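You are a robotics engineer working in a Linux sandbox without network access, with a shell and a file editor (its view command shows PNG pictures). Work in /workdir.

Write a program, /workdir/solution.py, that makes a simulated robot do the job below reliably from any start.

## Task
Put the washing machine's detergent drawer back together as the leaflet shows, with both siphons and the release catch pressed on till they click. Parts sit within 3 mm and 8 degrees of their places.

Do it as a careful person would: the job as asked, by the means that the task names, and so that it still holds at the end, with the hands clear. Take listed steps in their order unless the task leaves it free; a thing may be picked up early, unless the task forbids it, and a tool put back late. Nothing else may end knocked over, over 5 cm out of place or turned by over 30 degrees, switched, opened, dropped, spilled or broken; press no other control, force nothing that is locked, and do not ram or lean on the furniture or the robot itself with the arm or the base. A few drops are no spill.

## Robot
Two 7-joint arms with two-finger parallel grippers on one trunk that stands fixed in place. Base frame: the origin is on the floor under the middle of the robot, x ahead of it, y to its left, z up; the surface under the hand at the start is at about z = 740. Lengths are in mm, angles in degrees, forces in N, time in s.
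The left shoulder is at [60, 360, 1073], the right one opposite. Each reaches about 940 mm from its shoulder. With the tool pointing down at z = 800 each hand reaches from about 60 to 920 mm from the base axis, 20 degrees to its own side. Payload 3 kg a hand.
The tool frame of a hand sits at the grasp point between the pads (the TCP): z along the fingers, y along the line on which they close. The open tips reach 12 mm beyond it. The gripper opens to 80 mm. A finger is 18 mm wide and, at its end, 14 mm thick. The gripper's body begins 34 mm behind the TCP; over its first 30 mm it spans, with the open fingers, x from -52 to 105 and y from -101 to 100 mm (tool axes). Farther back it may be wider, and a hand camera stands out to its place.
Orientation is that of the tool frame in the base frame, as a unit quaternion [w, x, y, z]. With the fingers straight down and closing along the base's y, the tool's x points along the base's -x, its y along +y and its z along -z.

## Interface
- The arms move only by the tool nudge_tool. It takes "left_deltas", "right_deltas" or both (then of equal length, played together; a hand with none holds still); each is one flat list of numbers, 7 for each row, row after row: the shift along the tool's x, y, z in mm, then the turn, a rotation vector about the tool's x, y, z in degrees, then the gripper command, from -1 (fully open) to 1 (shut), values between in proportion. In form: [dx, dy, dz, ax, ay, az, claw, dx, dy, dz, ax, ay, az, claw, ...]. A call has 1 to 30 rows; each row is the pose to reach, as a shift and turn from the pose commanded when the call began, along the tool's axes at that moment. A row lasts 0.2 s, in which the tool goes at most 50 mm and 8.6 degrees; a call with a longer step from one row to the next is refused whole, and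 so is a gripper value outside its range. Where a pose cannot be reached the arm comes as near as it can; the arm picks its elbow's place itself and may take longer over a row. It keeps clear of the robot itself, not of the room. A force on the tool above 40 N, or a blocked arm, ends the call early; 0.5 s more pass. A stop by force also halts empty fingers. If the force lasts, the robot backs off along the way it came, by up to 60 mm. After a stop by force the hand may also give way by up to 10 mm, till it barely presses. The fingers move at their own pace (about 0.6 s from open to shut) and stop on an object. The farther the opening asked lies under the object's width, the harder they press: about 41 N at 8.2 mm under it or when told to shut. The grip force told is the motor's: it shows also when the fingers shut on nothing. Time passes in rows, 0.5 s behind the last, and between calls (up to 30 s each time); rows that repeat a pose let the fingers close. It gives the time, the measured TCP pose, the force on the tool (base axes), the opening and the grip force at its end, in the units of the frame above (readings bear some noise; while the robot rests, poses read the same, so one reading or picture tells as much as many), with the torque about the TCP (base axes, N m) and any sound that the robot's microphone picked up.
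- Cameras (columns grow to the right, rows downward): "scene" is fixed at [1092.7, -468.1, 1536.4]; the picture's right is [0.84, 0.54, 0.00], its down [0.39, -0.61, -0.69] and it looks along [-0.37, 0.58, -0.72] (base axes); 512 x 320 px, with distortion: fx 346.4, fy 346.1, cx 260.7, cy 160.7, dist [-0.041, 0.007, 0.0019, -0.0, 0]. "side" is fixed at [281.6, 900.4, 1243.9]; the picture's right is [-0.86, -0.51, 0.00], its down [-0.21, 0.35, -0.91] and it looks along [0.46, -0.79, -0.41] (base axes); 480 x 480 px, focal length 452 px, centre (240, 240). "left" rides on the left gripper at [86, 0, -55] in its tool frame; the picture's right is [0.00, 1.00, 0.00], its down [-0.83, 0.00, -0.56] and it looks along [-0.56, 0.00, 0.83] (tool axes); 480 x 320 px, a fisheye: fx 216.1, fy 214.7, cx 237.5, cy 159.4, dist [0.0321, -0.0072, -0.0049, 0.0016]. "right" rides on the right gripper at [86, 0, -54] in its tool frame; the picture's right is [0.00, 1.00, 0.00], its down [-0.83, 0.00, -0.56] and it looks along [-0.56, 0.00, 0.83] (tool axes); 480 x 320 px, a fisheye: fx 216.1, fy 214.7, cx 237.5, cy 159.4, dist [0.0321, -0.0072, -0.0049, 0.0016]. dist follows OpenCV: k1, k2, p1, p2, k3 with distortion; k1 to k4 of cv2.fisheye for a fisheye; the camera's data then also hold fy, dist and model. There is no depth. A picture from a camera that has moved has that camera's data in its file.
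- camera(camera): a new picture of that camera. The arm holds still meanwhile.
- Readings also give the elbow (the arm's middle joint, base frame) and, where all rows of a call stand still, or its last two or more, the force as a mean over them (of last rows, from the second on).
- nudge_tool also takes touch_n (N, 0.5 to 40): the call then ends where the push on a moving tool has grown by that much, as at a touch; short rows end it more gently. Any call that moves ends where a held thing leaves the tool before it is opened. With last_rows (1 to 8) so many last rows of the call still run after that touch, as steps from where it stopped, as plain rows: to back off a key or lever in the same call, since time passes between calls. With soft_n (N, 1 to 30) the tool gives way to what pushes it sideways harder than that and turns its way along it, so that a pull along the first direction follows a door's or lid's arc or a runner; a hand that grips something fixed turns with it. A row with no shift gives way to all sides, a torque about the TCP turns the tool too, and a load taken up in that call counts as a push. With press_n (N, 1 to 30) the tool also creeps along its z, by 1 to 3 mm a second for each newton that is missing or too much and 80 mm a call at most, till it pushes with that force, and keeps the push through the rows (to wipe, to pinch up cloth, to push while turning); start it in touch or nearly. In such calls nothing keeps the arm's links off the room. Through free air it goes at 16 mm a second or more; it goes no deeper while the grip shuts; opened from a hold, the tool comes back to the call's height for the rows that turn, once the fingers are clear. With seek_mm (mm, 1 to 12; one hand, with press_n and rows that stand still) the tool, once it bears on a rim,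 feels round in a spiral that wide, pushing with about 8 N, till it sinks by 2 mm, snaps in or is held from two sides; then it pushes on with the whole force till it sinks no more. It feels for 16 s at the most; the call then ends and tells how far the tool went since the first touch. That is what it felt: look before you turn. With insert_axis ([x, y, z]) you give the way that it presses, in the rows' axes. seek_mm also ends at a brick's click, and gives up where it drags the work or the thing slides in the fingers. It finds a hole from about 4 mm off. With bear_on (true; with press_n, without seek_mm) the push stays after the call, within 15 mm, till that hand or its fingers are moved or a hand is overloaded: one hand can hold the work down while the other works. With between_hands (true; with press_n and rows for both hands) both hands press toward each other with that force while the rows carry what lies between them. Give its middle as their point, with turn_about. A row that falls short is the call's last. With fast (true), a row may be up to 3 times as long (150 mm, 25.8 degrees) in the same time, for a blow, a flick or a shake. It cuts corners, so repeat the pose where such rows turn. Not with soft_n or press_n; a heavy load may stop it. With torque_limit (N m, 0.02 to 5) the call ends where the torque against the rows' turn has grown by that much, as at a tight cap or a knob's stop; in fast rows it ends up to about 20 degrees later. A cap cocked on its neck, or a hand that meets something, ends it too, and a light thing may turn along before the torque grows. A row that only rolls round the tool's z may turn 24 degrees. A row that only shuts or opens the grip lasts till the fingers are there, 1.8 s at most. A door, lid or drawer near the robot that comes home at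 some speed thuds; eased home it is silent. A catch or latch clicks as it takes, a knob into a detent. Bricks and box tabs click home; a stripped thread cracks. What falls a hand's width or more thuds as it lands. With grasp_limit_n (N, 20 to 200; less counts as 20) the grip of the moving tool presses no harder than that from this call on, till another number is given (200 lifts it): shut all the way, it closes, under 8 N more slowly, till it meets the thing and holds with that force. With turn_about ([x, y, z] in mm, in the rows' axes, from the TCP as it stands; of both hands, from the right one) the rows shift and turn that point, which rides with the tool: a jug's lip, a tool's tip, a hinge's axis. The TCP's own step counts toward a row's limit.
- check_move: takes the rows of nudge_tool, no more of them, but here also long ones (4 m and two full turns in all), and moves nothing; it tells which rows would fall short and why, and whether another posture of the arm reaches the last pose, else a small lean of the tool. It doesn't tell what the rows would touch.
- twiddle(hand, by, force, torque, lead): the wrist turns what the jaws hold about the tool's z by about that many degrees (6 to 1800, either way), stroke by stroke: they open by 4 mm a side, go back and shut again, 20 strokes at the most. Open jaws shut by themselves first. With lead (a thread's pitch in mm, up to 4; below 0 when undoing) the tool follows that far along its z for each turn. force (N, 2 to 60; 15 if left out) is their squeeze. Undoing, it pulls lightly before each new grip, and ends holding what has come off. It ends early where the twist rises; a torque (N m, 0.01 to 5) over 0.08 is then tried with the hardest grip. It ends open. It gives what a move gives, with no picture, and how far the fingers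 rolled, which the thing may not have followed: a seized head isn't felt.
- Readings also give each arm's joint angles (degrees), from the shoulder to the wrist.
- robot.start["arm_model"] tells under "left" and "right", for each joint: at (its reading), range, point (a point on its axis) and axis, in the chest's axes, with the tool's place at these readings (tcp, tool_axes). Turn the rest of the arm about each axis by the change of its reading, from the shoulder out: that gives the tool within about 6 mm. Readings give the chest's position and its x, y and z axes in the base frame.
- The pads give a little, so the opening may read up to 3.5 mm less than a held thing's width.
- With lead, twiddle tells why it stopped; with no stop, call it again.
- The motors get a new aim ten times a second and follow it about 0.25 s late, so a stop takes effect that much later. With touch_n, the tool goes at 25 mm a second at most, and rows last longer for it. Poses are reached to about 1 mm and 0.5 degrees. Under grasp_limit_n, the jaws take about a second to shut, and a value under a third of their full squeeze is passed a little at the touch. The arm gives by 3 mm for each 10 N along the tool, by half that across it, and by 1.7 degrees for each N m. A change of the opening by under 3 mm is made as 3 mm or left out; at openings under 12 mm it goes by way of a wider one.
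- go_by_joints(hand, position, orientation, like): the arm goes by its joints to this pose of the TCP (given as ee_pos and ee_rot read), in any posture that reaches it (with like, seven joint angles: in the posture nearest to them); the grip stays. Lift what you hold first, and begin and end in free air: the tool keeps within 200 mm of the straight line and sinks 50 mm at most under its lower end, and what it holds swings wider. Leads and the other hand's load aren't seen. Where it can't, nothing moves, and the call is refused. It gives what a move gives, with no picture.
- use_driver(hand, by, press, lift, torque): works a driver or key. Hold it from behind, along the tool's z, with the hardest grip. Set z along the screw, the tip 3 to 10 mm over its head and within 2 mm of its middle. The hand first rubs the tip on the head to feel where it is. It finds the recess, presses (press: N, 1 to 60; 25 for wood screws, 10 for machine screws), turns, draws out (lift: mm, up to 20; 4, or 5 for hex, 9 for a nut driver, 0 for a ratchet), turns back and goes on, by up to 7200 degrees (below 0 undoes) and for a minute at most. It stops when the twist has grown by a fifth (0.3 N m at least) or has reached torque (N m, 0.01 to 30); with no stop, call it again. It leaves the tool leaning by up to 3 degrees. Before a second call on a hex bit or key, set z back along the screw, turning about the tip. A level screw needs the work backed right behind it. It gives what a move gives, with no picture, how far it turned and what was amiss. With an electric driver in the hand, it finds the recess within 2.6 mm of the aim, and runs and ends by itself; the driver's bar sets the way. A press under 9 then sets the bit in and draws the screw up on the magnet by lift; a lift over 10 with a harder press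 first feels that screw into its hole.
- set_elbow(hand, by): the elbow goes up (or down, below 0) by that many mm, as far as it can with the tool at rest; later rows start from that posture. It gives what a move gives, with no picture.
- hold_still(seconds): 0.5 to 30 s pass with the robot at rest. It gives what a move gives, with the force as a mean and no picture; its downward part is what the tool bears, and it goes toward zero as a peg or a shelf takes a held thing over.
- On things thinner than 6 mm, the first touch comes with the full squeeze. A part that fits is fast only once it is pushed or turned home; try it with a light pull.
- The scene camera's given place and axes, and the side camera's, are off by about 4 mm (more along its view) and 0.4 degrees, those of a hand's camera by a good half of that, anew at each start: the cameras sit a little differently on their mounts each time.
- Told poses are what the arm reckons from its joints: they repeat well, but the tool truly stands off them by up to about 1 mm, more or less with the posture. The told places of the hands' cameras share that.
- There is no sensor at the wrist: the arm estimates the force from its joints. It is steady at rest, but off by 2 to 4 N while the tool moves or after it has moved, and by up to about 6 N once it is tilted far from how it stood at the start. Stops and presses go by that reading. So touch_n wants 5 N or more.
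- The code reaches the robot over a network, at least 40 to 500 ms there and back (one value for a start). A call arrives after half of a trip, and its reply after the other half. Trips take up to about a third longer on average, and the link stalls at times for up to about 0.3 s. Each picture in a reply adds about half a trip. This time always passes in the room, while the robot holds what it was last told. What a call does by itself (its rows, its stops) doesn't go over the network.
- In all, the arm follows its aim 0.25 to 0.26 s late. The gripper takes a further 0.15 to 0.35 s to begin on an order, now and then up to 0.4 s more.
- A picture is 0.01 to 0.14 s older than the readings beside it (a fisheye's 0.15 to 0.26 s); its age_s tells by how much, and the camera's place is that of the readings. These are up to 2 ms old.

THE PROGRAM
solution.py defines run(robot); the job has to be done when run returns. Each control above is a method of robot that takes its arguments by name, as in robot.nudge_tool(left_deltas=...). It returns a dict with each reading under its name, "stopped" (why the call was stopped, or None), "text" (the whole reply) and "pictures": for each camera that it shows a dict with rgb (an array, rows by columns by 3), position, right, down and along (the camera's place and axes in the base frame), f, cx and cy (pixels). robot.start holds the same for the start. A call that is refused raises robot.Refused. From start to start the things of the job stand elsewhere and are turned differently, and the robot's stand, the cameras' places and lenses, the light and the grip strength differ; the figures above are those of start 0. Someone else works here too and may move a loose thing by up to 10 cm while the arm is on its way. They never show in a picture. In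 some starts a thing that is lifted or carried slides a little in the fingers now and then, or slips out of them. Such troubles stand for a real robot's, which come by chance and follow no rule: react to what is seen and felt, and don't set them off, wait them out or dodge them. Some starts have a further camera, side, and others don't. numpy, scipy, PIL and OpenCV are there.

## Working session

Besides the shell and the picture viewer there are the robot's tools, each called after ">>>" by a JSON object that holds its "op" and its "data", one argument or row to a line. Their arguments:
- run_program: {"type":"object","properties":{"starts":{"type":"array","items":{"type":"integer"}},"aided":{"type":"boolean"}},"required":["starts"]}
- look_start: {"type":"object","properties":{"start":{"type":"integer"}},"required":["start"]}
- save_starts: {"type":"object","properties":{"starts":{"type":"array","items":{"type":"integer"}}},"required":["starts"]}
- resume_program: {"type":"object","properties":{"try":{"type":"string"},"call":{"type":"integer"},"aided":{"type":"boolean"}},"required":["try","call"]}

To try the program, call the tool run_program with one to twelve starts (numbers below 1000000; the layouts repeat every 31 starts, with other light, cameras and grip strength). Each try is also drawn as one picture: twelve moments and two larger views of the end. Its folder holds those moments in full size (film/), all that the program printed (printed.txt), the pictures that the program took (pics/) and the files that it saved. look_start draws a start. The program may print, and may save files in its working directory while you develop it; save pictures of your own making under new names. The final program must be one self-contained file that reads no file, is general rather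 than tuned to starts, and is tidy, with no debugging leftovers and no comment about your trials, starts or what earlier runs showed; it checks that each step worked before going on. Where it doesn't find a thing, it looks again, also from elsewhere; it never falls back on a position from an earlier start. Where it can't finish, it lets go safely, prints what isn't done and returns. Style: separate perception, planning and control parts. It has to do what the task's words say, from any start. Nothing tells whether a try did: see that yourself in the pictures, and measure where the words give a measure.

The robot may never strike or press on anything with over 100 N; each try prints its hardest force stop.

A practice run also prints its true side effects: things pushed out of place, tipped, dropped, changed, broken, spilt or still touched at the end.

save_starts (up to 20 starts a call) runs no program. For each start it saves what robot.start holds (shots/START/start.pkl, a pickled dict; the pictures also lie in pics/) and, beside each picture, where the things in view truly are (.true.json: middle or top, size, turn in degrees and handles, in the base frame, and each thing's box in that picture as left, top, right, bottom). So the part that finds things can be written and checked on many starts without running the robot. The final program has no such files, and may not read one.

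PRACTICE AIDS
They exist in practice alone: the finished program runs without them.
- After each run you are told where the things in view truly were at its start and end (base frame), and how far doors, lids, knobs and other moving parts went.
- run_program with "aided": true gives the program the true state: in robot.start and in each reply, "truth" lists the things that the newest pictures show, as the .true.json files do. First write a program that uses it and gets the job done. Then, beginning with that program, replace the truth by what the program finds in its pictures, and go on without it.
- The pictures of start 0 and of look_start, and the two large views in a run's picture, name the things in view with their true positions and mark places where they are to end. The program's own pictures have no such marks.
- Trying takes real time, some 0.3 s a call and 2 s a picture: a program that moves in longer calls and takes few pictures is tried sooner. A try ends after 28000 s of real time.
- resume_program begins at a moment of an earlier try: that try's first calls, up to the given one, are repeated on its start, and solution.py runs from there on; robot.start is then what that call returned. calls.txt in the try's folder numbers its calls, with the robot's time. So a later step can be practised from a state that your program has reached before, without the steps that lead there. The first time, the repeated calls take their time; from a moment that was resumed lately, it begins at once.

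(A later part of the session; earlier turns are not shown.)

```bash
cd /workdir && cat src/20_perception.py src/25_search.py
```

```text
# ======================================================================================
# Perception
# ======================================================================================

class Unknown:
    """A pose that is being estimated: base @ twist(delta) @ tail, where delta has the spread sigma."""

    def __init__(self, base, sigma, tail=np.eye(4), shape=None):
        self.base, self.sigma, self.tail, self.shape = base, np.array(sigma, float), tail, shape
        self.delta = np.zeros(6)
        self.support = self.count = 0
        self.spread = self.sigma

    @property
    def quality(self):
        """The part of the shape's visible edges that the last fit found in the pictures."""
        return self.support / (self.count + 5)

    @property
    def pivot(self):
        return self.base @ twist(self.delta)

    @property
    def pose(self):
        return self.pivot @ self.tail


def told_pose(picture):
    axes = Rotation.from_matrix(np.column_stack([picture[k] for k in ("right", "down", "along")]))
    return frame(axes.as_matrix(), picture["position"])


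class Camera:
    """A hand's camera: its told place on the tool, how far it sits off that, and how the table's colour looks to it."""

    def __init__(self, place):
        self.place = place
        self.mount = Unknown(np.eye(4), (2.5, 2.5, 2.5, 0.3, 0.3, 0.3))
        self.table_tints = []


class View:
    """A picture of a hand's fisheye camera."""
    FIELD = np.radians(61)
    ARM_ERROR = (0.5, 0.5, 0.5, 0.08, 0.08, 0.08)
    # By how many pixels blur and shading may make a thing's whole contour seem wider or narrower.
    HALO = 0.6
    # Log ratios of red to green and of blue to green, less those of the table.
    TINTS = {"table": (0, 0), "wood": (0.09, -0.3), "pale": (-0.21, 0.24), "sky": (-0.48, 0.39), "blue": (-0.85, 0.68),
             "green": (-0.72, -0.28), "purple": (0.18, 0.72), "yellow": (0.02, -0.9), "orange": (0.33, -0.8)}

    def __init__(self, picture, camera, limbs):
        self.own = Unknown(told_pose(picture), self.ARM_ERROR)
        self.camera, self.mount, self.limbs, self.rgb = camera, camera.mount, limbs, picture["rgb"]
        self.focal = np.array([picture["f"], picture["fy"]])
        self.centre = np.array([picture["cx"], picture["cy"]])
        self.lens = np.r_[np.array(picture["dist"])[::-1], 1]
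        smooth = cv2.GaussianBlur(self.rgb.astype(np.float32) / 255, (0, 0), 0.6)
        self.lab = cv2.cvtColor(smooth, cv2.COLOR_RGB2Lab)
        logs = np.log(smooth + 0.03)
        self.tints = logs[..., ::2] - logs[..., 1:2]
        self._shares = None
        self._note_table_tint()

    def _note_table_tint(self):
        points = level_grid((700, 0, TABLE), (250, 450), 20).reshape(-1, 3)
        tints = sample(self.tints, self.project(points[None])[0])[0][self.sees(points)]
        brown = tints[tints[:, 0] - tints[:, 1] > 0.25]
        if len(brown) > 100:
            self.camera.table_tints.append(np.median(brown, 0))

    def share(self, tint):
        """For each pixel, how likely it is to show that tint rather than another."""
        if self._shares is None:
            tints = self.tints - np.median(self.camera.table_tints or [(0.22, -0.3)], 0).astype(np.float32)
            merits = np.array([-((tints - np.float32(t)) ** 2).sum(2) / 0.025 for t in self.TINTS.values()])
            weights = np.exp(merits - merits.max(0))
            self._shares = dict(zip(self.TINTS, (255 * weights / weights.sum(0)).astype(np.uint8)))
        return self._shares[tint]

    @property
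    def eye(self):
        return self.pose[:3, 3]

    @property
    def pose(self):
        return self.own.base @ twist(self.own.delta + self.mount.delta)

    def project(self, points):
        """The pixels of points, and whether they lie in the picture."""
        local = apply(inverse(self.pose), points)
        radius = np.hypot(local[..., 0], local[..., 1]) + 1e-9
        angle = np.arctan2(radius, local[..., 2])
        pixels = self.centre + self.focal * local[..., :2] * (angle * np.polyval(self.lens, angle ** 2) / radius)[..., None]
        inside = (pixels > 3) & (pixels < np.array(self.rgb.shape[1::-1]) - 4)
        return pixels, (angle < self.FIELD) & inside.all(-1)

    def sees(self, points, others=(), margin=1.5):
        """Which points are in the picture and hidden neither by the robot nor by the other solids."""
        seen = self.project(points)[1]
        seen[seen] = unhidden(points[seen], self.eye, (*self.limbs, *others), margin)
        return seen

    def find_edges(self, points, tangent, across, span):
        """How many pixels across each model edge the picture's edge lies, and how clear it is."""
        scale = np.linalg.norm(points - self.eye, axis=1, keepdims=True) / self.focal[0]
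        pixel, normal, side = self.project(np.stack([points, points + across * scale, points + tangent * scale]))[0]
        steps = np.arange(-span - 1, span + 1.01, 0.5)
        lines = pixel[:, None] + steps[:, None] * (normal - pixel)[:, None]
        profile = sum(sample(self.lab, lines + k * (side - pixel)[:, None]) for k in (-1, 0, 1)) / 3
        slope = np.linalg.norm(profile[:, 2:] - profile[:, :-2], axis=2)
        left, peak, right = slope[:, :-2], slope[:, 1:-1], slope[:, 2:]
        merit = np.sqrt(peak) * np.exp(-(steps[2:-2] / span) ** 2) * ((peak > left) & (peak >= right))
        rows, best = np.arange(len(points)), merit.argmax(1)
        left, peak, right = left[rows, best], peak[rows, best], right[rows, best]
        offset = steps[2:-2][best] + 0.25 * np.clip((right - left) / (2 * peak - left - right + 1e-6), -1, 1)
        return offset, (merit.max(1) > 0) * peak ** 2 / (peak ** 2 + 3.0 ** 2), scale


def sample(image, pixels):
    return cv2.remap(image, pixels.astype(np.float32), None, cv2.INTER_LINEAR, borderMode=cv2.BORDER_REPLICATE)


def level_grid(centre, half, cell):
    """A level grid of points around centre; x grows with the column and y with the row."""
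    columns, rows = (np.arange(-n, n + 1) * cell for n in np.round(np.broadcast_to(half, 2) / cell).astype(int))
    return np.stack([*np.meshgrid(columns, rows), np.zeros((len(rows), len(columns)))], -1) + centre


def edge_terms(body, view, others, span):
    """The offsets of a body's visible edges in a view, their clarity, and their derivatives by both poses."""
    pose = body.pose
    points, tangent, across, contour, index = body.shape.outline(apply(inverse(pose), view.eye))
    points, tangent, across = apply(pose, points), tangent @ pose[:3, :3].T, across @ pose[:3, :3].T
    seen = view.sees(points, others)
    if not seen.any():
        return None
    points, tangent, across = points[seen], tangent[seen], across[seen]
    offset, clarity, scale = view.find_edges(points, tangent, across, span)
    clarity *= np.where(contour[seen] | (body.shape.edges[index[seen], 12] == 0), 1, 0.15)

    def derivative(about):
        moment = np.radians(np.cross(points - about[:3, 3], across))
        return np.c_[across @ about[:3, :3], moment @ about[:3, :3]] / scale
    return offset, clarity, derivative(body.pivot), -derivative(view.pose), index[seen], contour[seen]


def fit(bodies, views, others=(), spans=(5, 4, 3, 2, 1.5, 1.5), cameras=False, mounts=False):
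    """Moves the bodies, and if asked the cameras and their mounts, till the models' edges meet the pictures'."""
    unknowns = [*bodies, *(v.own for v in views if cameras), *{id(v.mount): v.mount for v in views if mounts}.values()]
    slot = {id(u): slice(6 * k, 6 * k + 6) for k, u in enumerate(unknowns)}
    prior = np.concatenate([u.sigma for u in unknowns]) ** -2
    for span in spans:
        matrix, pull = np.diag(prior), -prior * np.concatenate([u.delta for u in unknowns])
        for body in bodies:
            body.support = body.count = 0
            around = [*others, *((b.shape, b.pose) for b in bodies if b is not body)]
            for view in views:
                terms = edge_terms(body, view, around, span)
                if terms is None:
                    continue
                offset, clarity, by_body, by_camera, _, contour = terms
                jacobian = np.zeros((len(offset), len(prior)))
                for unknown, block in ((body, by_body), (view.own, by_camera), (view.mount, by_camera)):
                    if id(unknown) in slot:
                        jacobian[:, slot[id(unknown)]] = block
                rest = offset
                for _ in range(2):
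                    weights = clarity / (1 + (rest / (0.5 * span)) ** 2) ** 2
                    halo = weights * contour / (weights @ contour + View.HALO ** -2)
                    rest = offset - contour * (halo @ offset).clip(-View.HALO, View.HALO)
                weighted = jacobian.T * weights
                weighted -= np.outer(weighted @ contour, halo)
                matrix += weighted @ jacobian
                pull += weighted @ offset
                body.support += clarity @ np.exp(-rest ** 2)
                body.count += len(offset)
        covariance = np.linalg.inv(matrix)
        step = covariance @ pull
        for unknown in unknowns:
            unknown.delta = unknown.delta + step[slot[id(unknown)]]
            unknown.spread = np.sqrt(np.diag(covariance)[slot[id(unknown)]])


class Patch:
    """A level piece of the room as one view shows it: how far each cell speaks for a tint or against it.

    others are (shape, pose, tint) of known things. Cells on those of the same tint or of none say nothing,
    and cells on the rest say nothing against it."""
    NEUTRAL = 0.4

    def __init__(self, view, tint, centre, half, cell, others):
        self.eye, self.centre, self.cell = view.eye, np.asarray(centre, float), cell
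        grid = level_grid(centre, half, cell)
        self.size = grid.shape[:2]
        coarse = cv2.resize(grid, None, fx=1 / 3, fy=1 / 3, interpolation=cv2.INTER_AREA)
        distance, height = np.linalg.norm(self.eye - coarse, axis=2), self.eye[2] - self.centre[2]
        seen = view.sees(coarse.reshape(-1, 3), margin=4).reshape(distance.shape) & (height > 0.27 * distance)
        weight = seen * (height / 250 * (250 / distance) ** 3).clip(0, 1.5)
        self.weight = cv2.resize(weight.astype(np.float32), self.size[::-1])
        self.value = sample(view.share(tint), view.project(grid)[0]) / np.float32(255) - self.NEUTRAL
        for shape, pose, other in others:
            if np.linalg.norm(apply(pose, shape.middle) - centre) < shape.radius + np.max(half) * 1.5 + 100:
                covered = cv2.dilate(self.silhouette(shape, pose, self.size), np.ones((3, 3), np.uint8)) > 0
                self.weight[covered & ((self.value < 0) | (other in (tint, None)))] = 0

    def silhouette(self, shape, pose, size):
        mask = np.zeros(size, np.uint8)
        for hull in shape.hulls:
            rays = apply(pose, hull) - self.eye
            points = self.eye + rays * (self.centre[2] - self.eye[2]) / np.minimum(rays[:, 2:], -5)
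            cells = (points - self.centre)[:, :2] / self.cell + (np.array(size[::-1]) - 1) / 2
            cv2.fillConvexPoly(mask, cv2.convexHull(np.round(cells.clip(-3000, 3000) * 8).astype(np.int32)), 1, shift=3)
        return mask


@dataclass
class Guess:
    """A pose of a thing, with the evidence of its tint, how much more of that tint its silhouette shows
    than the margin around it, and the part of its edges that the pictures show."""
    pose: np.ndarray
    evidence: float
    contrast: float = 0.0
    edges: float = 0.0

    @property
    def merit(self):
        return self.evidence * (self.edges + 0.02) ** 2

    @property
    def sound(self):
        return self.contrast > 0.25 and self.edges > 0.3


def patches_around(thing, pose, reach, views, others):
    """What the views show within reach of a thing, with the cells' size and how many of them the thing may cover."""
    shape, corners = thing.shape, apply(pose, thing.shape.corners)
    cell = max(1.2, shape.radius / 35)
    half = int((shape.radius + np.ptp(corners[:, 2])) / cell)
    patches = [Patch(view, thing.tint, apply(pose, shape.middle), (half + np.ceil(reach / cell)) * cell, cell, others)
               for view in views if view.project(corners)[1].any()]
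    return patches, cell, 2 * half + 1


def slide(thing, poses, reach, views, others):
    """For each of some poses with nearly the same middle, the best guess within reach of it on its level."""
    patches, cell, size = patches_around(thing, poses[0], reach, views, others)
    guesses = []
    for pose in poses:
        evidence = np.zeros((1, 1))
        for patch in patches:
            mask = patch.silhouette(thing.shape, pose, (size, size)).astype(np.float32)
            evidence = evidence + cv2.matchTemplate(patch.value * patch.weight, mask, cv2.TM_CCORR) * cell ** 2
        row, column = (np.array(np.unravel_index(evidence.argmax(), evidence.shape)) - len(evidence) // 2) * cell
        guesses.append(Guess(shift(column, row, 0) @ pose, evidence.max()))
    return guesses


def appraise(thing, pose, views, others):
    """How well the views' tints agree with a thing at pose."""
    patches, cell, _ = patches_around(thing, pose, 8, views, others)
    sums = np.zeros((2, 2))
    for patch in patches:
        outside = cv2.distanceTransform(1 - patch.silhouette(thing.shape, pose, patch.size), cv2.DIST_L2, 3)
        for k, cells in enumerate((outside == 0, (outside > 2) & (outside < 7))):
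            sums[k] += patch.weight[cells] @ (patch.value[cells] + Patch.NEUTRAL), patch.weight[cells].sum()
    inner, outer = sums[:, 0] / (sums[:, 1] + 5)
    return Guess(pose, (sums[0, 0] - Patch.NEUTRAL * sums[0, 1]) * cell ** 2, inner - outer)


def poll(tint, low, high, height, views, others, cell):
    """A level grid between the corners low and high, and how far the views agree that each point shows the tint."""
    centre, half = (*np.add(low, high) / 2, height), np.abs(np.subtract(high, low)) / 2 + cell
    patches = [Patch(view, tint, centre, half, cell, others) for view in views]
    return level_grid(centre, half, cell), sum(p.value * p.weight for p in patches) / (sum(p.weight for p in patches) + 0.1)


def table_top(views):
    """The near right and the far left corner of the table."""
    grid, votes = poll("table", (280, -950), (1100, 950), TABLE, views, [], 10)
    xs, ys = grid[0, :, 0], grid[:, 0, 1]
    off_x = xs[np.percentile(votes[np.abs(ys) < 400], 70, axis=0) < 0.1]
    off_y = ys[np.percentile(votes[:, (xs > 440) & (xs < 900)], 65, axis=1) < 0.1]
    return (np.array([off_x[off_x < 500].max(initial=xs[0]), off_y[off_y < -400].max(initial=ys[0])]),
            np.array([xs[-1], off_y[off_y > 400].min(initial=ys[-1])]))


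def blobs(thing, low, high, views, others, count):
    """The places between the corners low and high where the views agree best on the thing's tint."""
    cell, places = 6, []
    grid, votes = poll(thing.tint, low, high, TABLE + min(thing.shape.middle[2], 30), views, others, cell)
    votes = cv2.GaussianBlur(np.maximum(votes, -0.1), (0, 0), 0.25 * thing.shape.radius / cell)
    while len(places) < count and votes.max() > 0.02:
        places.append(grid[np.unravel_index(votes.argmax(), votes.shape)])
        votes[np.linalg.norm(grid - places[-1], axis=2) < thing.shape.radius + 15] = -1
    return places


def best_views(views, place, count=3):
    """The views that show the surroundings of a place best."""
    points = place + 25 * circle(8)
    return sorted(views, key=lambda view: np.linalg.norm(view.eye - place) / (view.sees(points).mean() + 0.01))[:count]


def spun(pose, shape, angle):
    """The pose turned about the vertical through the shape's middle."""
    middle = apply(pose, shape.middle)
    return shift(middle) @ turn(Z, angle) @ shift(-middle) @ pose


def on_level(shape, pose, play=5.0, tilt=0.2):
    """The unknown pose of a thing that rests about at pose."""
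    pivot = shift(apply(pose, shape.middle))
    return Unknown(pivot, (play, play, 2 * tilt, tilt, tilt, play), inverse(pivot) @ pose, shape)


def polish(thing, pose, views, others, play=5.0):
    """The guess that comes of fitting the thing's edges, beginning at pose."""
    body = on_level(thing.shape, pose, play)
    fit([body], views, others, spans=(6, 5, 4, 3, 2, 1.5, 1.5))
    guess = appraise(thing, body.pose, views, others)
    guess.edges = body.quality
    return guess


def bore_side(pose, view, others):
    """Above zero where the view shows a siphon's bore at its bottom, below zero where at its top.

    An end has the bore if a small disc on it is darker than the ring around that, on nearly all sides."""
    side = 1 if apply(inverse(pose), view.eye)[2] < 0 else -1
    end = (0, 0, SIPHON.size[2] * (side < 0))
    offset = view.eye - apply(pose, end)
    facing = -side * unit(offset) @ pose[:3, 2]
    if facing < 0.5 or view.sees(apply(pose, end + 7 * circle(16)), others).mean() < 0.9:
        return 0.0
    centres = level_grid(end, 1.5, 0.75).reshape(-1, 1, 3)
    inner, outer = (sample(view.lab, view.project(apply(pose, centres + r * circle(16)))[0])[..., 0] for r in (4, 7))
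    step = np.percentile((outer - inner) / (outer + 5), 30, axis=1).max()
    LAST.append(("bore", side, facing, np.linalg.norm(offset), step))
    return side * np.clip(step / 0.14 - 1, -1, 1) * min(1, facing * 250 / np.linalg.norm(offset)) ** 3


def refine(thing, pose, reach, views, others):
    """The best guess for a thing that lies within reach of pose and is turned by a few degrees at most."""
    guesses = slide(thing, [spun(pose, thing.shape, angle) for angle in range(-9, 10, 3)], reach, views, others)
    return polish(thing, max(guesses, key=lambda guess: guess.evidence).pose, views, others)


def search(thing, place, views, others):
    """The best guess for a thing that rests near place, in any of its ways."""
    shape, guesses = thing.shape, []
    for k, rest in enumerate(thing.rests):
        pose = shift(*place[:2], TABLE + (0 if thing.stands or k else SLOT_FLOOR)) @ rest
        span = 360 / thing.fold if abs(rest[2, 2]) > 0.999 else 360
        found = slide(thing, [spun(pose, shape, a) for a in np.arange(0, span, 12)], 0.6 * shape.radius + 8, views, others)
        best = int(np.argmax([guess.evidence for guess in found]))
        guesses += [found[best], found[best - len(found) // 2]] if span == 360 else [found[best]]
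    most = max(guess.evidence for guess in guesses)
    results = [refine(thing, guess.pose, 0.1 * shape.radius + 3, views, others) for guess in guesses if guess.evidence > 0.7 * most]
    return max(results, key=lambda guess: guess.merit, default=None)
```

```bash
cd /workdir && cat src/27_scene.py src/30_kinematics.py
```

```text
class Scene:
    """What is known about the things on the table; a thing's pose is None while it is lost."""

    def __init__(self):
        self.shell, self.parts, self.block, self.leaflet = catalogue()
        self.things = [self.shell, *sorted([*self.parts, self.block], key=lambda t: (t.tint == "pale", -t.shape.radius))]
        self.seated = {}
        self.low, self.high = np.array([420.0, -750.0]), np.array([1100.0, 750.0])

    def solids(self, *without):
        """The shape, pose and tint of each known thing."""
        solids = [(t.shape, t.pose, t.tint) for t in self.things if t.pose is not None and t not in without]
        if self.leaflet.pose is not None:
            solids += [(LEAFLET_BOARD, self.leaflet.pose @ LEAFLET_LEAN, None), (LEAFLET_FOOT, self.leaflet.pose, None)]
        return solids

    def backdrop(self, *without):
        """The solids, the coloured discs in the shell and the floor around the table."""
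        (x, right), left = self.low + 10, self.high[1] - 10
        floor = Shape([(x - 150, x, right, left, -1, 0), (x - 150, 1200, right - 150, right, -1, 0), (x - 150, 1200, left, left + 150, -1, 0)])
        others = [*self.solids(*without), (floor, shift(0, 0, TABLE), None)]
        if self.shell.pose is not None and self.shell not in without:
            others += [(DISC, self.shell.pose @ part.seat, part.tint) for part in self.parts if part.shape is SIPHON]
        return others

    def put(self, thing, pose):
        """Notes a thing's pose; the shell takes its seated parts along."""
        thing.pose = pose
        if thing is self.shell:
            for part, seat in self.seated.items():
                part.pose = None if pose is None else pose @ seat

    def chart(self, views):
        """Finds the table's edges, the leaflet and all the things, and how the cameras sit on their mounts."""
        self.low, self.high = table_top(views)
        guesses = [guess for y in (-260, 0, 260) for guess in
                   slide(self.leaflet, [shift(970, y, TABLE) @ turn(Z, a) for a in range(-21, 22, 3)], 130, views, [])]
        face = on_level(LEAFLET_FACE, max(guesses, key=lambda guess: guess.evidence).pose @ LEAFLET_LEAN, play=15)
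        fit([face], views, spans=(14, 12, 10, 8, 6, 4, 3, 2))
        self.leaflet.pose = face.pose @ inverse(LEAFLET_LEAN)
        for things in (self.things[:2], self.things[2:]):
            for thing in things:
                self.locate(thing, views)
            known = [thing for thing in self.things if thing.pose is not None]
            bodies = [on_level(thing.shape, thing.pose) for thing in known]
            fit([face, *bodies], views, spans=(5, 4, 3, 2, 1.5), cameras=True, mounts=True)
            self.leaflet.pose = face.pose @ inverse(LEAFLET_LEAN)
            for thing, body in zip(known, bodies):
                thing.pose = body.pose

    def locate(self, thing, views, centre=None, reach=140):
        """Looks for a thing in the views, around centre or on the whole table. Returns whether it was found."""
        low, high = self.low + 15, self.high - 15
        if centre is not None:
            low, high = np.maximum(low, centre[:2] - reach), np.minimum(high, centre[:2] + reach)
        others, guesses = self.backdrop(thing), []
        for place in blobs(thing, low, high, views, others, 3):
            guess = search(thing, place, best_views(views, place), others)
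            LAST.append(guess)
            if guess and guess.sound:
                guesses.append(guess)
                if guess.edges > 0.45:
                    break
        if guesses:
            self.put(thing, max(guesses, key=lambda guess: guess.merit).pose)
            thing.facing = 0.0
        return bool(guesses)

    def track(self, thing, view):
        """Renews a thing's pose from a close view. Returns whether that shows it about where it was."""
        others = self.backdrop(thing)
        guess, moved = polish(thing, thing.pose, [view], others, play=1.5), refine(thing, thing.pose, 20, [view], others)
        LAST.extend([guess, moved])
        if moved.sound and moved.edges > guess.edges + 0.12:
            guess = moved
        if guess.edges < 0.27:
            return False
        self.put(thing, guess.pose)
        if thing.reversal is not None:
            thing.facing += bore_side(thing.pose, view, others)
            if thing.facing < 0:
                thing.pose, thing.facing = thing.pose @ thing.reversal, -thing.facing
        return True

    def gauge(self, hold, tool, views, with_shell):
        """Measures how a thing sits in the hand and, if asked, where the shell is. Returns whether both show clearly."""
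        thing, starts = hold.thing, []
        others = self.solids(thing, *([self.shell] if with_shell else []))
        around = [*others, *([(SHELL, self.shell.pose)] if with_shell else [])]
        for sideways in ((0,), (-5, 5)):
            for side, drop in itertools.product(sideways, (0, 3.5, 7, 10.5, -3.5)):
                slid = inverse(tool) @ shift(side * np.cross(Z, tool[:3, 1]) - drop * Z) @ tool
                starts.append(Unknown(tool, (4, 0.7, 4, 0.6, 4, 0.6), slid @ hold.grasp, thing.shape))
                fit(starts[-1:], views, around, spans=(5, 3.5, 2.5, 1.5))
            held = max(starts, key=lambda start: start.quality)
            if held.quality > 0.4:
                break
        bodies = [held, on_level(SHELL, self.shell.pose)] if with_shell else [held]
        if with_shell:
            fit(bodies[1:], views, [*others, (thing.shape, held.pose)], spans=(8, 6, 4))
        fit(bodies, views, others, spans=(3, 2, 1.5, 1.5, 1.2), cameras=with_shell)
        LAST.append([(round(b.quality, 2), b.count, b.delta.round(2), b.spread.round(2)) for b in bodies])
        if min(body.quality for body in bodies) < 0.25:
            return False
        hold.grasp, thing.pose = inverse(tool) @ held.pose, held.pose
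        if with_shell:
            self.put(self.shell, bodies[1].pose)
        return True

    def misfit(self, part, seat, views):
        """How far a released part is from its seat, in mm and degrees; None if the views don't show it near there."""
        shell, others = on_level(SHELL, self.shell.pose), self.solids(part, self.shell)
        fit([shell], views, [*others, (part.shape, self.shell.pose @ seat)], spans=(6, 4, 3))
        starts = [on_level(part.shape, raised(shell.pose @ seat, height), 2, 2) for height in np.arange(0, part.entry + 3, 3.5)]
        for start in starts:
            fit([start], views, [*others, (SHELL, shell.pose)], spans=(4, 2.5, 1.5))
        body = max(starts, key=lambda start: start.quality)
        fit([body, shell], views, others, spans=(2, 1.5, 1.5), cameras=True)
        LAST.append([(round(b.quality, 2), b.count, b.delta.round(2), b.spread.round(2)) for b in (body, shell)])
        if min(body.quality, shell.quality) < 0.25:
            return None
        self.put(self.shell, shell.pose)
        part.pose = body.pose
        nearest = min((shell.pose @ seat @ twin for twin in part.twins), key=lambda pose: apart(pose, body.pose)[1])
        return np.linalg.norm(part.middle - apply(nearest, part.shape.middle)), apart(nearest, body.pose)[1]


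LAST=[]
# ======================================================================================
# Planning
# ======================================================================================

HAND_GAPS = np.array([1.2] * FINGER_BOXES + [3.5] * 5 + [8.0] * 2)
LINK_GAP = 15.0


class Setback(Exception):
    """A step did not work out; the job looks again and plans anew."""


class Arm:
    """The kinematics of one arm, for many joint vectors or poses at a time."""
    RELAXED = np.array([0, 10, 0, 115, 0, 55, 0.0])
    STIFFNESS = np.array([0.05, 0, 1, 0, 0.25, 0, 0])
    STRETCHED = 26.0

    def __init__(self, model, chest):
        self.reference, self.limits = np.array(model["at"]), np.array(model["range"])
        self.points, self.axes = apply(chest, model["point"]), unit(model["axis"]) @ chest[:3, :3].T
        self.tool = chest @ frame(Rotation.from_matrix(np.transpose(model["tool_axes"])).as_matrix(), model["tcp"])
        self.shoulder, elbow, wrist = self.points[[1, 3, 5]]

        def link(index, start, end, side, half_width, half_depth):
            along = unit(end - start)
            side = unit(side - along * (side @ along))
            pose = frame(np.column_stack([along, side, np.cross(along, side)]), (start + end) / 2)
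            half = np.linalg.norm(end - start) / 2
            return index, pose, Shape([(-half, half, -half_width, half_width, -half_depth, half_depth)])
        forearm, offset = unit(wrist - elbow), unit(np.cross(self.axes[5], self.axes[6]))
        offset *= np.sign(offset @ (self.points[6] - wrist))
        self.links = [link(2, self.shoulder, elbow + 60 * unit(elbow - self.shoulder), self.axes[3], 110, 75),
                      link(4, elbow - 60 * forearm, wrist + 50 * forearm, self.axes[5], 115, 55),
                      link(5, wrist - 45 * offset, wrist + 135 * offset, self.axes[5], 55, 65)]

    def chain(self, joints):
        """How each link has moved from the reference posture, as an array (n, 7, 4, 4)."""
        turns = np.radians(np.atleast_2d(joints) - self.reference)[..., None] * self.axes
        moves = np.tile(np.eye(4), (*turns.shape[:2], 1, 1))
        moves[..., :3, :3] = Rotation.from_rotvec(turns.reshape(-1, 3)).as_matrix().reshape(-1, 7, 3, 3)
        moves[..., :3, 3] = self.points - np.einsum("nkij,kj->nki", moves[..., :3, :3], self.points)
        for k in range(1, 7):
            moves[:, k] = moves[:, k - 1] @ moves[:, k]
        return moves

    def forward(self, joints):
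        return self.chain(joints)[:, 6] @ self.tool

    def solids(self, joints):
        """The links' shapes, each with its pose or poses."""
        moves = self.chain(joints).reshape(*np.shape(joints), 4, 4)
        return [(shape, moves[..., k, :, :] @ pose) for k, pose, shape in self.links]

    def _guess(self, poses):
        joints = np.tile(self.RELAXED, (len(poses), 1))
        joints[:, 0] = self.axes[0, 2] * heading((poses[:, :3, 3] - 150 * poses[:, :3, 2] - self.shoulder).T)
        change = self.forward(joints)[:, :3, :3].transpose(0, 2, 1) @ poses[:, :3, :3]
        roll = heading((change[:, 0, 0] + change[:, 1, 1], change[:, 1, 0] - change[:, 0, 1]))
        middle = self.limits[6].mean()
        joints[:, 6] = middle + wrap(roll * np.sign(self.axes[6] @ self.tool[:3, 2]) - middle)
        return joints

    def solve(self, poses, seeds=None, margin=8, relaxed=True):
        """Joint angles for tool poses, relaxed or near the seeds, and which poses they reach with a margin to their limits."""
        joints = self._guess(poses) if seeds is None else np.array(seeds, float)
        low, high = self.limits.T + [[margin], [-margin]]
        low[3] = self.STRETCHED + margin
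        for iteration in range(24):
            moves = self.chain(joints)
            tool = moves[:, 6] @ self.tool
            axes = np.einsum("nkij,kj->nki", moves[..., :3, :3], self.axes)
            points = np.einsum("nkij,kj->nki", moves[..., :3, :3], self.points) + moves[..., :3, 3]
            jacobian = np.concatenate([np.cross(axes, tool[:, None, :3, 3] - points) / 300, axes], 2)
            turned = Rotation.from_matrix(poses[:, :3, :3] @ tool[:, :3, :3].transpose(0, 2, 1)).as_rotvec()
            error = np.c_[(poses[:, :3, 3] - tool[:, :3, 3]) / 300, turned]
            solver = jacobian @ np.linalg.inv(jacobian.transpose(0, 2, 1) @ jacobian + 1e-3 * np.eye(6))
            ease = np.radians(self.RELAXED - joints) * self.STIFFNESS * (relaxed and iteration < 16)
            step = ease + np.einsum("nki,ni->nk", solver, error - np.einsum("nki,nk->ni", jacobian, ease))
            step /= np.maximum(1, np.abs(step).max(1, keepdims=True) / 0.4)
            joints = np.clip(joints + np.degrees(step), low, high)
        return joints, np.linalg.norm(error, axis=1) < 0.004

    def discomfort(self, joints):
        """The cost of postures that are near a joint's limit, stretched out or twisted."""
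        room = np.minimum(joints - self.limits[:, 0], self.limits[:, 1] - joints)
        limits = np.exp((22 - room) / 9).sum(1)
        return limits + (np.maximum(65 - joints[:, 3], 0) / 22) ** 2 + (joints[:, 2] / 70) ** 2 + (joints[:, 4] / 100) ** 2
```

```bash
cd /workdir && cat src/40_planner.py dev/dbg.py dev/hooks.py
```

```text
@dataclass
class Hold:
    """A thing in a hand: grasp is its pose in the tool's frame."""
    hand: str
    thing: Thing
    grasp: np.ndarray
    width: float


def slant(tools, widths):
    """The cost of each tool pose's tilt; infinite where the hand would touch the table."""
    tilt = np.degrees(np.arccos(np.clip(-tools[:, 2, 2], -1, 1)))
    free = tilt < 75
    free[free] = (hand_blocks(tools[free], np.broadcast_to(widths, len(tools))[free]).lowest() > TABLE + HAND_GAPS).all(1)
    return np.where(free, (tilt / 30) ** 2, np.inf)


def cheapest(bounds, extra, slack=0.3, batch=120):
    """The least of bounds + extra(indices) and its index; extra is asked only where the bounds leave hope."""
    order = np.argsort(bounds)[:min(np.isfinite(bounds).sum(), 25 * batch)]
    best = np.inf, None
    for start in range(0, len(order), batch):
        chunk = order[start:start + batch]
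        if bounds[chunk[0]] + slack >= best[0]:
            break
        costs = bounds[chunk] + extra(chunk)
        best = min(best, (costs.min(), chunk[costs.argmin()]), key=lambda pair: pair[0])
    return best


def as_blocks(solids):
    return Blocks.join([shape.blocks(pose) for shape, pose, *_ in solids])


def keeps_off(moving, fixed, margin):
    """Whether boxes on their way stay margin away from the fixed ones, or about as far as at the way's ends."""
    gaps = moving.gaps(fixed).min(1)
    return gaps.min() >= np.clip(min(gaps[0], gaps[-1]) - 2, 5, margin)


class Planner:
    """Chooses grasps, places, viewpoints and routes that the arms can reach without touching anything."""
    RELAY = 5.0
    LEVELS = np.array([0, 5, 25, 50, 75, 100, 130, 160, 200, 250])

    def __init__(self, rig, scene):
        self.rig, self.scene = rig, scene

    def obstacles(self, *without):
        """The things on the table, and a wall a little beyond either of its sides."""
        walls = [(WALL, shift(0, edge + np.sign(edge) * (115 + WALL.size[1] / 2), 0)) for edge in (self.scene.low[1], self.scene.high[1])]
        return as_blocks([*self.scene.solids(*without), *walls])

    def remoteness(self, hand, points):
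        """The cost of working at points with an upright tool."""
        distance = np.linalg.norm(points[..., :2] - self.rig.arms[hand].shoulder[:2], axis=-1)
        return (np.maximum(distance - 660, 0) / 50) ** 2 + (np.maximum(420 - distance, 0) / 50) ** 2

    def strain(self, hand, tools, widths, obstacles, room=0.0):
        """The cost of each tool pose for crowding and for the arm's posture; infinite where it can't be taken."""
        arm, costs = self.rig.arms[hand], np.full(len(tools), np.inf)
        gaps = hand_blocks(tools, widths).gaps(obstacles) - HAND_GAPS - room
        index = np.flatnonzero(gaps.min(1) > 0)
        if len(index):
            joints, reached = arm.solve(tools[index])
            links = as_blocks(arm.solids(joints))
            reached &= np.minimum(links.gaps(obstacles), links.lowest() - TABLE).min(1) > LINK_GAP
            costs[index] = np.where(reached, arm.discomfort(joints) + 1.5 * np.exp(-gaps[index] / HAND_GAPS).max(1), np.inf)
        return costs

    def efforts(self, thing, hand, pose):
        """The cost of each of a thing's grasps while it is at pose, and the twin of that pose which gives it."""
        grasps, obstacles = thing.grasps, self.obstacles(thing)
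        tools = (pose @ np.array(thing.twins)[:, None] @ grasps.tools).reshape(-1, 4, 4)
        widths = np.tile(grasps.widths, thing.fold)
        costs = slant(tools, widths)
        free = np.isfinite(costs)
        costs[free] += self.strain(hand, tools[free], widths[free], obstacles)
        costs = costs.reshape(thing.fold, -1)
        return costs.min(0), costs.argmin(0)

    def shell_places(self):
        """Places for the shell at which each part's hand reaches the seat, and their costs."""
        scene, shell = self.scene, self.scene.shell
        steps = np.array(list(itertools.product(np.arange(460, 761, 20), np.arange(-200, 201, 20), np.arange(-90, 91, 15))))
        steps = np.vstack([np.zeros(3), steps - (*shell.pose[:2, 3], 0)])

        def outline(share):
            poses = np.tile(shell.pose, (len(steps), 1, 1))
            poses[:, :3, :3] = Rotation.from_rotvec(share * steps[:, 2:] * Z, degrees=True).as_matrix() @ shell.pose[:3, :3]
            poses[:, :2, 3] += share * steps[:, :2]
            return poses, DRAWER.blocks(poses).gaps(self.obstacles(shell, *scene.seated), 90)[:, 0]
        poses, gaps = outline(1)
        front = (poses[:, 0, :3] @ DRAWER.corners.T).min(1) + poses[:, 0, 3]
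        costs = np.where((gaps > 20) & (front > scene.low[0] + 10), ((90 - gaps) / 35) ** 2, np.inf)
        costs[0] = ((90 - gaps[0]) / 35) ** 2 - 3
        costs += np.linalg.norm(steps / (150, 150, 90), axis=1)
        costs += 3 * (np.min([outline(share)[1] for share in (0.3, 0.55, 0.8)], 0) < np.minimum(15, gaps[0] - 1))
        for part in scene.parts:
            if part not in scene.seated:
                far = np.array([self.remoteness(hand, (poses @ part.seat)[:, :3, 3]) for hand in HANDS])
                own = np.argmin([self.remoteness(hand, part.middle) for hand in HANDS]) if part.pose is not None else 0
                costs += np.minimum(far[own], far.min(0) + self.RELAY) if part.stands else 2 * far[own]
        best = np.argsort(costs)[:60]
        return poses[best], costs[best]

    def worth_moving_shell(self):
        return apart(self.shell_places()[0][0], self.scene.shell.pose)[0] > 1

    def spots(self, part, hand, origin):
        """A few free places on the table at which the hand may put a part down, and their costs."""
        scene, radius = self.scene, part.shape.radius
        spots = level_grid((600, 0, TABLE), (160, 440), 20).reshape(-1, 3)
        spots = spots[((spots[:, :2] > scene.low + radius + 40) & (spots[:, :2] < scene.high - radius - 40)).all(1)]
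        gaps = DISC.blocks(np.array([shift(spot) for spot in spots])).gaps(self.obstacles(part), 200)[:, 0] - radius
        costs = np.where(gaps > 10, (np.maximum(120 - gaps, 0) / 55) ** 2, np.inf)
        costs += (np.linalg.norm(spots - origin, axis=1) + np.linalg.norm(spots - scene.shell.middle, axis=1)) / 400
        ranks, best = costs + self.remoteness(hand, spots), []
        for _ in range(4):
            best.append(ranks.argmin())
            ranks[np.linalg.norm(spots - spots[best[-1]], axis=1) < 110] = np.inf
        return spots[best], costs[best]

    def relays(self, part, hand, origin):
        """Poses on the table at which the hand may put a part down, and the cost of getting it from each to its seat."""
        grasps, obstacles = part.grasps, self.obstacles(part)
        rests = part.rests[0 if part.stands else 1:]
        resting = np.array([slant(raised(rest, TABLE) @ grasps.tools, grasps.widths) for rest in rests])
        seated = {h: 2 * self.efforts(part, h, self.scene.shell.pose @ part.seat)[0] for h in HANDS}
        left = (resting + np.min(list(seated.values()), 0) + grasps.costs).min(1) + self.RELAY
        for _ in range(3):
            relayed = (resting + left[:, None]).min(0) + self.RELAY
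            left = np.minimum(left, (resting + relayed + grasps.costs).min(1) + self.RELAY)
        spots, merits = self.spots(part, hand, origin)
        places = np.array([shift(spot) @ turn(Z, angle) for spot in spots for angle in range(0, 360, 30)])
        poses, costs = [], []
        for rest, slants in zip(rests, resting):
            onward = np.full(len(places), np.inf)
            for h in HANDS:
                totals = slants + grasps.costs + np.minimum(seated[h], relayed)
                best = np.argsort(totals)[:6]
                strains = self.strain(h, (places[:, None] @ rest @ grasps.tools[best]).reshape(-1, 4, 4),
                                      np.tile(grasps.widths[best], len(places)), obstacles)
                onward = np.minimum(onward, (strains.reshape(len(places), -1) + totals[best]).min(1))
            poses.append(places @ rest)
            costs.append(onward + np.repeat(merits, 12) + self.RELAY)
        return np.concatenate(poses), np.concatenate(costs)

    def _onward(self, thing, hand, tools, widths, costs, origin):
        """The cheapest way on for one of some grasps: its cost, the grasp's index, the pose, and whether that is the seat."""
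        obstacles = self.obstacles(thing)

        def best_of(poses, remaining, weight):
            placed = (poses[:, None] @ tools).reshape(-1, 4, 4)
            each = np.tile(widths, len(poses))
            bounds = (remaining[:, None] + costs).ravel() + weight * slant(placed, each)
            cost, index = cheapest(bounds, lambda chunk: weight * self.strain(hand, placed[chunk], each[chunk], obstacles))
            return (cost, None, None) if index is None else (cost, index % len(tools), poses[index // len(tools)])
        if thing is self.scene.shell:
            return *best_of(*self.shell_places(), 1), False
        seat = *best_of(self.scene.shell.pose @ thing.seat @ np.array(thing.twins), np.zeros(thing.fold), 2), True
        if seat[0] < costs.min() + self.RELAY + 2:
            return seat
        return min(seat, (*best_of(*self.relays(thing, hand, origin), 1), False), key=lambda way: way[0])

    def choose_grasp(self, thing):
        """The hold with which a thing gets to its place most easily, and the twin of its pose that the hold refers to."""
        grasps, best = thing.grasps, (np.inf, None, None)
        for hand in sorted(HANDS, key=lambda hand: self.remoteness(hand, thing.middle)):
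            costs, twins = self.efforts(thing, hand, thing.pose)
            costs += grasps.costs
            free = np.flatnonzero(costs < best[0])
            if len(free):
                cost, index = self._onward(thing, hand, grasps.tools[free], grasps.widths[free], costs[free], thing.middle)[:2]
                if cost < best[0]:
                    k = free[index]
                    best = cost, Hold(hand, thing, inverse(grasps.tools[k]), grasps.widths[k]), thing.pose @ thing.twins[twins[k]]
        if best[1] is None:
            raise Setback(f"no hand can take the {thing.name} to its place")
        return best[1:]

    def opening(self, hold):
        """The widest opening of up to 14 mm a side with which the fingers get around the thing."""
        tool, obstacles = hold.thing.pose @ inverse(hold.grasp), self.obstacles()
        widths = np.minimum(hold.width + np.array([17, 10, 5, 0]), WIDEST - 2 * PLAY)
        free = (hand_blocks(np.array([tool] * len(widths)), widths).gaps(obstacles)[:, :FINGER_BOXES] > 3).all(1) | (widths == widths[-1])
        return widths[free.argmax()] + 2 * PLAY

    def choose_place(self, hold):
        """Where the held thing goes next, and whether that is its seat."""
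        origin = self.rig.tool(hold.hand)[:3, 3]
        _, _, pose, home = self._onward(hold.thing, hold.hand, inverse(hold.grasp)[None], [hold.width], np.zeros(1), origin)
        if pose is None:
            raise Setback(f"there is no place for the {hold.thing.name}")
        return pose, home

    def viewpoints(self, hand, points, distances, elevations, solids=()):
        """Tool poses from which the hand's camera looks at the points, its eyes there, and a cost for each."""
        target, tools, eyes, costs = points.mean(0), [], [], []
        other = self.rig.limbs(opposite(hand))
        solids = [*solids, *other]
        for distance, elevation, azimuth in itertools.product(distances, elevations, range(0, 360, 15)):
            camera = shift(target) @ turn(Z, azimuth) @ turn(X, -90 - elevation) @ HALF_TURN @ shift(0, 0, -distance)
            tools.append(camera @ inverse(self.rig.cameras[hand].place))
            eyes.append(camera[:3, 3])
            costs.append(distance / 100 + 6 * (1 - unhidden(points, eyes[-1], solids, 0).mean()))
        tools = np.array(tools)
        costs = np.array(costs) + 0.5 * slant(tools, WIDEST - 2 * PLAY)
        free = np.isfinite(costs)
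        obstacles = Blocks.join([self.obstacles(), as_blocks(other)])
        costs[free] += 0.5 * self.strain(hand, tools[free], WIDEST - 2 * PLAY, obstacles, room=25)
        return tools, np.array(eyes), costs

    def _straight(self, hand, start, end, bow):
        """Tool poses and postures along a line that bows toward the shoulder, with the wrist kept from winding up."""
        arm = self.rig.arms[hand]
        first, last = self.rig.joints(hand), arm.solve(end[None])[0][0]
        winding = np.unwrap(heading(np.array([start, *arm.forward(np.linspace(first, last, 24)), end])[:, :3, 1].T), period=360)
        spin, way = winding[-1] - winding[0], end[:3, 3] - start[:3, 3]
        lean = Rotation.from_matrix((turn(Z, -spin) @ end @ inverse(start))[:3, :3]).as_rotvec(degrees=True)
        shares = np.linspace(0, 1, 2 + int(max(np.linalg.norm(way) / 15, (abs(spin) + np.linalg.norm(lean)) / 5)))
        path = np.array([frame((turn(Z, s * spin) @ turn(lean, s) @ start)[:3, :3], start[:3, 3] + s * way) for s in shares])
        path[:, :2, 3] += bow * np.sin(np.pi * shares)[:, None] * unit(arm.shoulder[:2] - path[:, :2, 3].mean(0))
        joints, reached = arm.solve(path, first + shares[:, None] * (last - first), margin=2, relaxed=False)
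        return path, joints, reached.all()

    def _swing(self, hand, start, end, goal):
        """Tool poses and postures on the way by the joints from start to end, from where the goal is reached at ease."""
        arm = self.rig.arms[hand]
        seeds = [self.rig.joints(hand), arm.solve(goal[None])[0][0]]
        ends, reached = arm.solve(np.array([start, end]), seeds, margin=2, relaxed=False)
        joints = np.linspace(*ends, 2 + int(np.ptp(ends, axis=0).max() / 3))
        return arm.forward(joints), joints, reached.all()

    def routes(self, hand, goal, hold=None):
        """Clear ways to the goal that lead up, across and down, the best first.

        Each is given as the tool poses on the way across and, if the arm is to go by its joints, the posture at its end."""
        arm, start, heavy = self.rig.arms[hand], self.rig.tool(hand), hold and hold.thing is self.scene.shell
        things, other = self.obstacles(*([hold.thing] if hold else [])), as_blocks(self.rig.limbs(opposite(hand)))
        hand_shape = gripper(max(self.rig.opening(hand), self.rig.asked[hand]))

        def load(path):
            return as_blocks([(hand_shape, path), *([(hold.thing.shape, path @ hold.grasp)] if hold else [])])
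        distance, angle = apart(start, goal)
        bows = (0, 100, -100) if heavy else (0, None, 100) if distance < 150 and angle < 50 else (None, 0, 100, -100, 200)
        for bow, level in itertools.product(bows, min(start[2, 3], goal[2, 3]) + self.LEVELS):
            first, last = (raised(pose, max(0, level - pose[2, 3])) for pose in (start, goal))
            path, joints, reached = self._swing(hand, first, last, goal) if bow is None else self._straight(hand, first, last, bow)
            moving, links = load(path), as_blocks(arm.solids(joints))
            if not reached or moving.lowest().min() < TABLE + (4 if heavy else 45 if bow is None else 20):
                continue
            if moving.gaps(things).min() < 40 if bow is None else not keeps_off(moving, things, 20):
                continue
            whole = np.concatenate([np.linspace(start, first, 8), path, np.linspace(last, goal, 8)])
            if keeps_off(load(whole), other, 25) and keeps_off(links, things, LINK_GAP) and keeps_off(links, other, 10):
                yield [first, *path[1:-1], last], joints[-1] if bow is None else None


# ---- development aids ----
import pickle as _pk, time as _tm
_LOG=open('log.txt','w'); _N=[0]; _T0=_tm.time()
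def log(*a):
    print(*a,file=_LOG,flush=True)
class _Spy:
    def __init__(s,r): s.r=r; s.start=r.start; s.Refused=r.Refused; s.n=0; s.last=r.start; s.truth={}; s.see(r.start)
    def see(s,rep):
        for t in rep.get('truth',[]): s.truth[t['name']]=t
    def __getattr__(s,name):
        def f(**k):
            try: rep=getattr(s.r,name)(**k)
            except s.Refused as e: log('!! REFUSED',name,e); raise
            s.n+=1; s.see(rep)
            if name=='camera':
                d=dict(s.last); d.update(rep); d.pop('arm_model',None); d['cam']=k['camera']; d['call']=s.n
                _pk.dump(d,open(f'snap_{_N[0]:03d}_.pkl','wb')); log(f'  [{s.n}] snap {_N[0]} {k["camera"]}'); _N[0]+=1
            elif name=='check_move': log(f'  [{s.n}] check',rep['text'][:160])
            else:
                s.last=rep; h=k.get('hand') or ('left' if 'left_deltas' in k else 'right' if 'right_deltas' in k else getattr(s,'h','left')); s.h=h
                extra=[l for l in rep['text'].split('\n') if not l.startswith(('t:','left_','right_','chest','left joints','right joints'))]
                log(f'  [{s.n}] t={rep["t"]} {name[:5]} {h[0]} n={len(k.get(h+"_deltas",[]))//7}',{a:np.round(b).tolist() if a=='like' else b for a,b in k.items() if 'deltas' not in a and a not in('hand','position','orientation')} or '',rep[h+'_ee_pos'],'F',rep[h+'_contact_force'],'o',rep[h+'_opening'],'q',[round(x) for x in rep[h+'_joint angles']],*extra)
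            return rep
        return f
np.set_printoptions(suppress=True,precision=2,linewidth=170)
def tpose(t):
    n=t['name']; P=shift(t['centre'][0],t['centre'][1],t['foot_top_z'][0])@turn(Z,t['yaw'])
    if 'shell' in n: return SHELL,P@shift(6,0,0),np.eye(4)
    if 'cover' in n: return COVER,P,np.eye(4)
    if 'siphon' in n: return SIPHON,P,shift(14.5,0,9.5)@turn(Y,-90)
    if 'panel' in n: return PANEL,P@shift(1.5,0,0),np.eye(4)
    return {'release catch':CATCH,'liquid gate':PLATE,'fluff sieve':PLATE,'tab basket':BASKET,'slotted block':BLOCK}[n],P,np.eye(4)
NAMES={'shell':'detergent drawer shell','blue siphon':'blue siphon','green siphon':'green siphon','cover':'siphon cover','release catch':'release catch','sieve':'fluff sieve','gate':'liquid gate','basket':'tab basket','front panel':'front panel','block':'slotted block'}
def _fmt(x):
    if isinstance(x,Guess): return f'<{x.evidence:.0f} c{x.contrast:.2f} e{x.edges:.2f}>'
    if isinstance(x,Thing): return x.name
    if isinstance(x,Hold): return f'Hold({x.hand} {x.thing.name} w{x.width})'
    if isinstance(x,np.ndarray) and x.shape==(4,4): return f'[{x[0,3]:.1f} {x[1,3]:.1f} {x[2,3]:.1f} y{heading(x[:3,0]):.1f} t{np.degrees(np.arccos(np.clip(x[2,2],-1,1))):.1f}]'
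    if isinstance(x,(list,tuple)): return '('+' '.join(_fmt(y) for y in x)+')'
    if isinstance(x,View): return f'v{getattr(x,"n","")}'
    if isinstance(x,(float,np.floating)): return f'{x:.2f}'
    if callable(x): return 'f'
    return str(x)
def _err(th):
    T=_ROBOT.truth.get(NAMES.get(th.name))
    if T is None or th.pose is None: return ''
    return f' err {th.middle-T["centre"]} tilt {T["tilt"]}'
def _wrap(cls,name,before=False):
    f=getattr(cls,name)
    def g(self,*a,**k):
        if before: log(f'== {name}',_fmt(a))
        t=_tm.process_time(); LAST.clear()
        try: r=f(self,*a,**k)
        except Setback as e:
            if name=='advance': log('!! SETBACK',e)
            raise
        th=next((x.thing if isinstance(x,Hold) else x for x in a if isinstance(x,(Thing,Hold))),None)
        if not before or name=='insert': log(f'-- {name}',_fmt(a[:3]) if cls is not Scene else _fmt([x for x in a if not isinstance(x,np.ndarray)]),'->',_fmt(r),_fmt(LAST) if LAST else '',(_fmt(th.pose)+_err(th)) if th and cls is Scene else '',f'{_tm.process_time()-t:.1f}s')
        return r
    setattr(cls,name,g)
for n in ('locate','track','gauge','misfit'): _wrap(Scene,n)
for n in ('choose_grasp','choose_place'): _wrap(Planner,n)
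for n in ('advance','pick','put_down','insert','find','inspect','push_home','line_up'): _wrap(Job,n,True)
_look=Rig.look
def _look2(self,h):
    v=_look(self,h); v.n=_N[0]-1; return v
Rig.look=_look2
_run=run
def run(robot):
    global _ROBOT
    _ROBOT=_Spy(robot); job=Job(_ROBOT)
    _adv=job.advance
    def adv(th):
        _pk.dump(dict(poses={t.name:t.pose for t in [*job.scene.things,job.scene.leaflet]},facing={t.name:t.facing for t in job.scene.things},seated={t.name:s for t,s in job.scene.seated.items()},low=job.scene.low,high=job.scene.high,mounts={h:c.mount.delta for h,c in job.rig.cameras.items()},tints={h:c.table_tints for h,c in job.rig.cameras.items()},hold=job.hold and (job.hold.hand,job.hold.thing.name,job.hold.grasp,job.hold.width),asked=job.rig.asked),open(f'state_{_ROBOT.n:04d}.pkl','wb'))
        if not hasattr(job,'told'): job.told=1; log('mounts',[c.mount.delta for c in job.rig.cameras.values()],[c.mount.spread for c in job.rig.cameras.values()],'room',job.scene.low,job.scene.high,_fmt(job.scene.leaflet.pose),*[t.name+_err(t)+'\n' for t in job.scene.things])
        _adv(th)
    job.advance=adv
    try: job.run()
    finally: log('cpu',_tm.process_time(),'wall',_tm.time()-_T0)
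```

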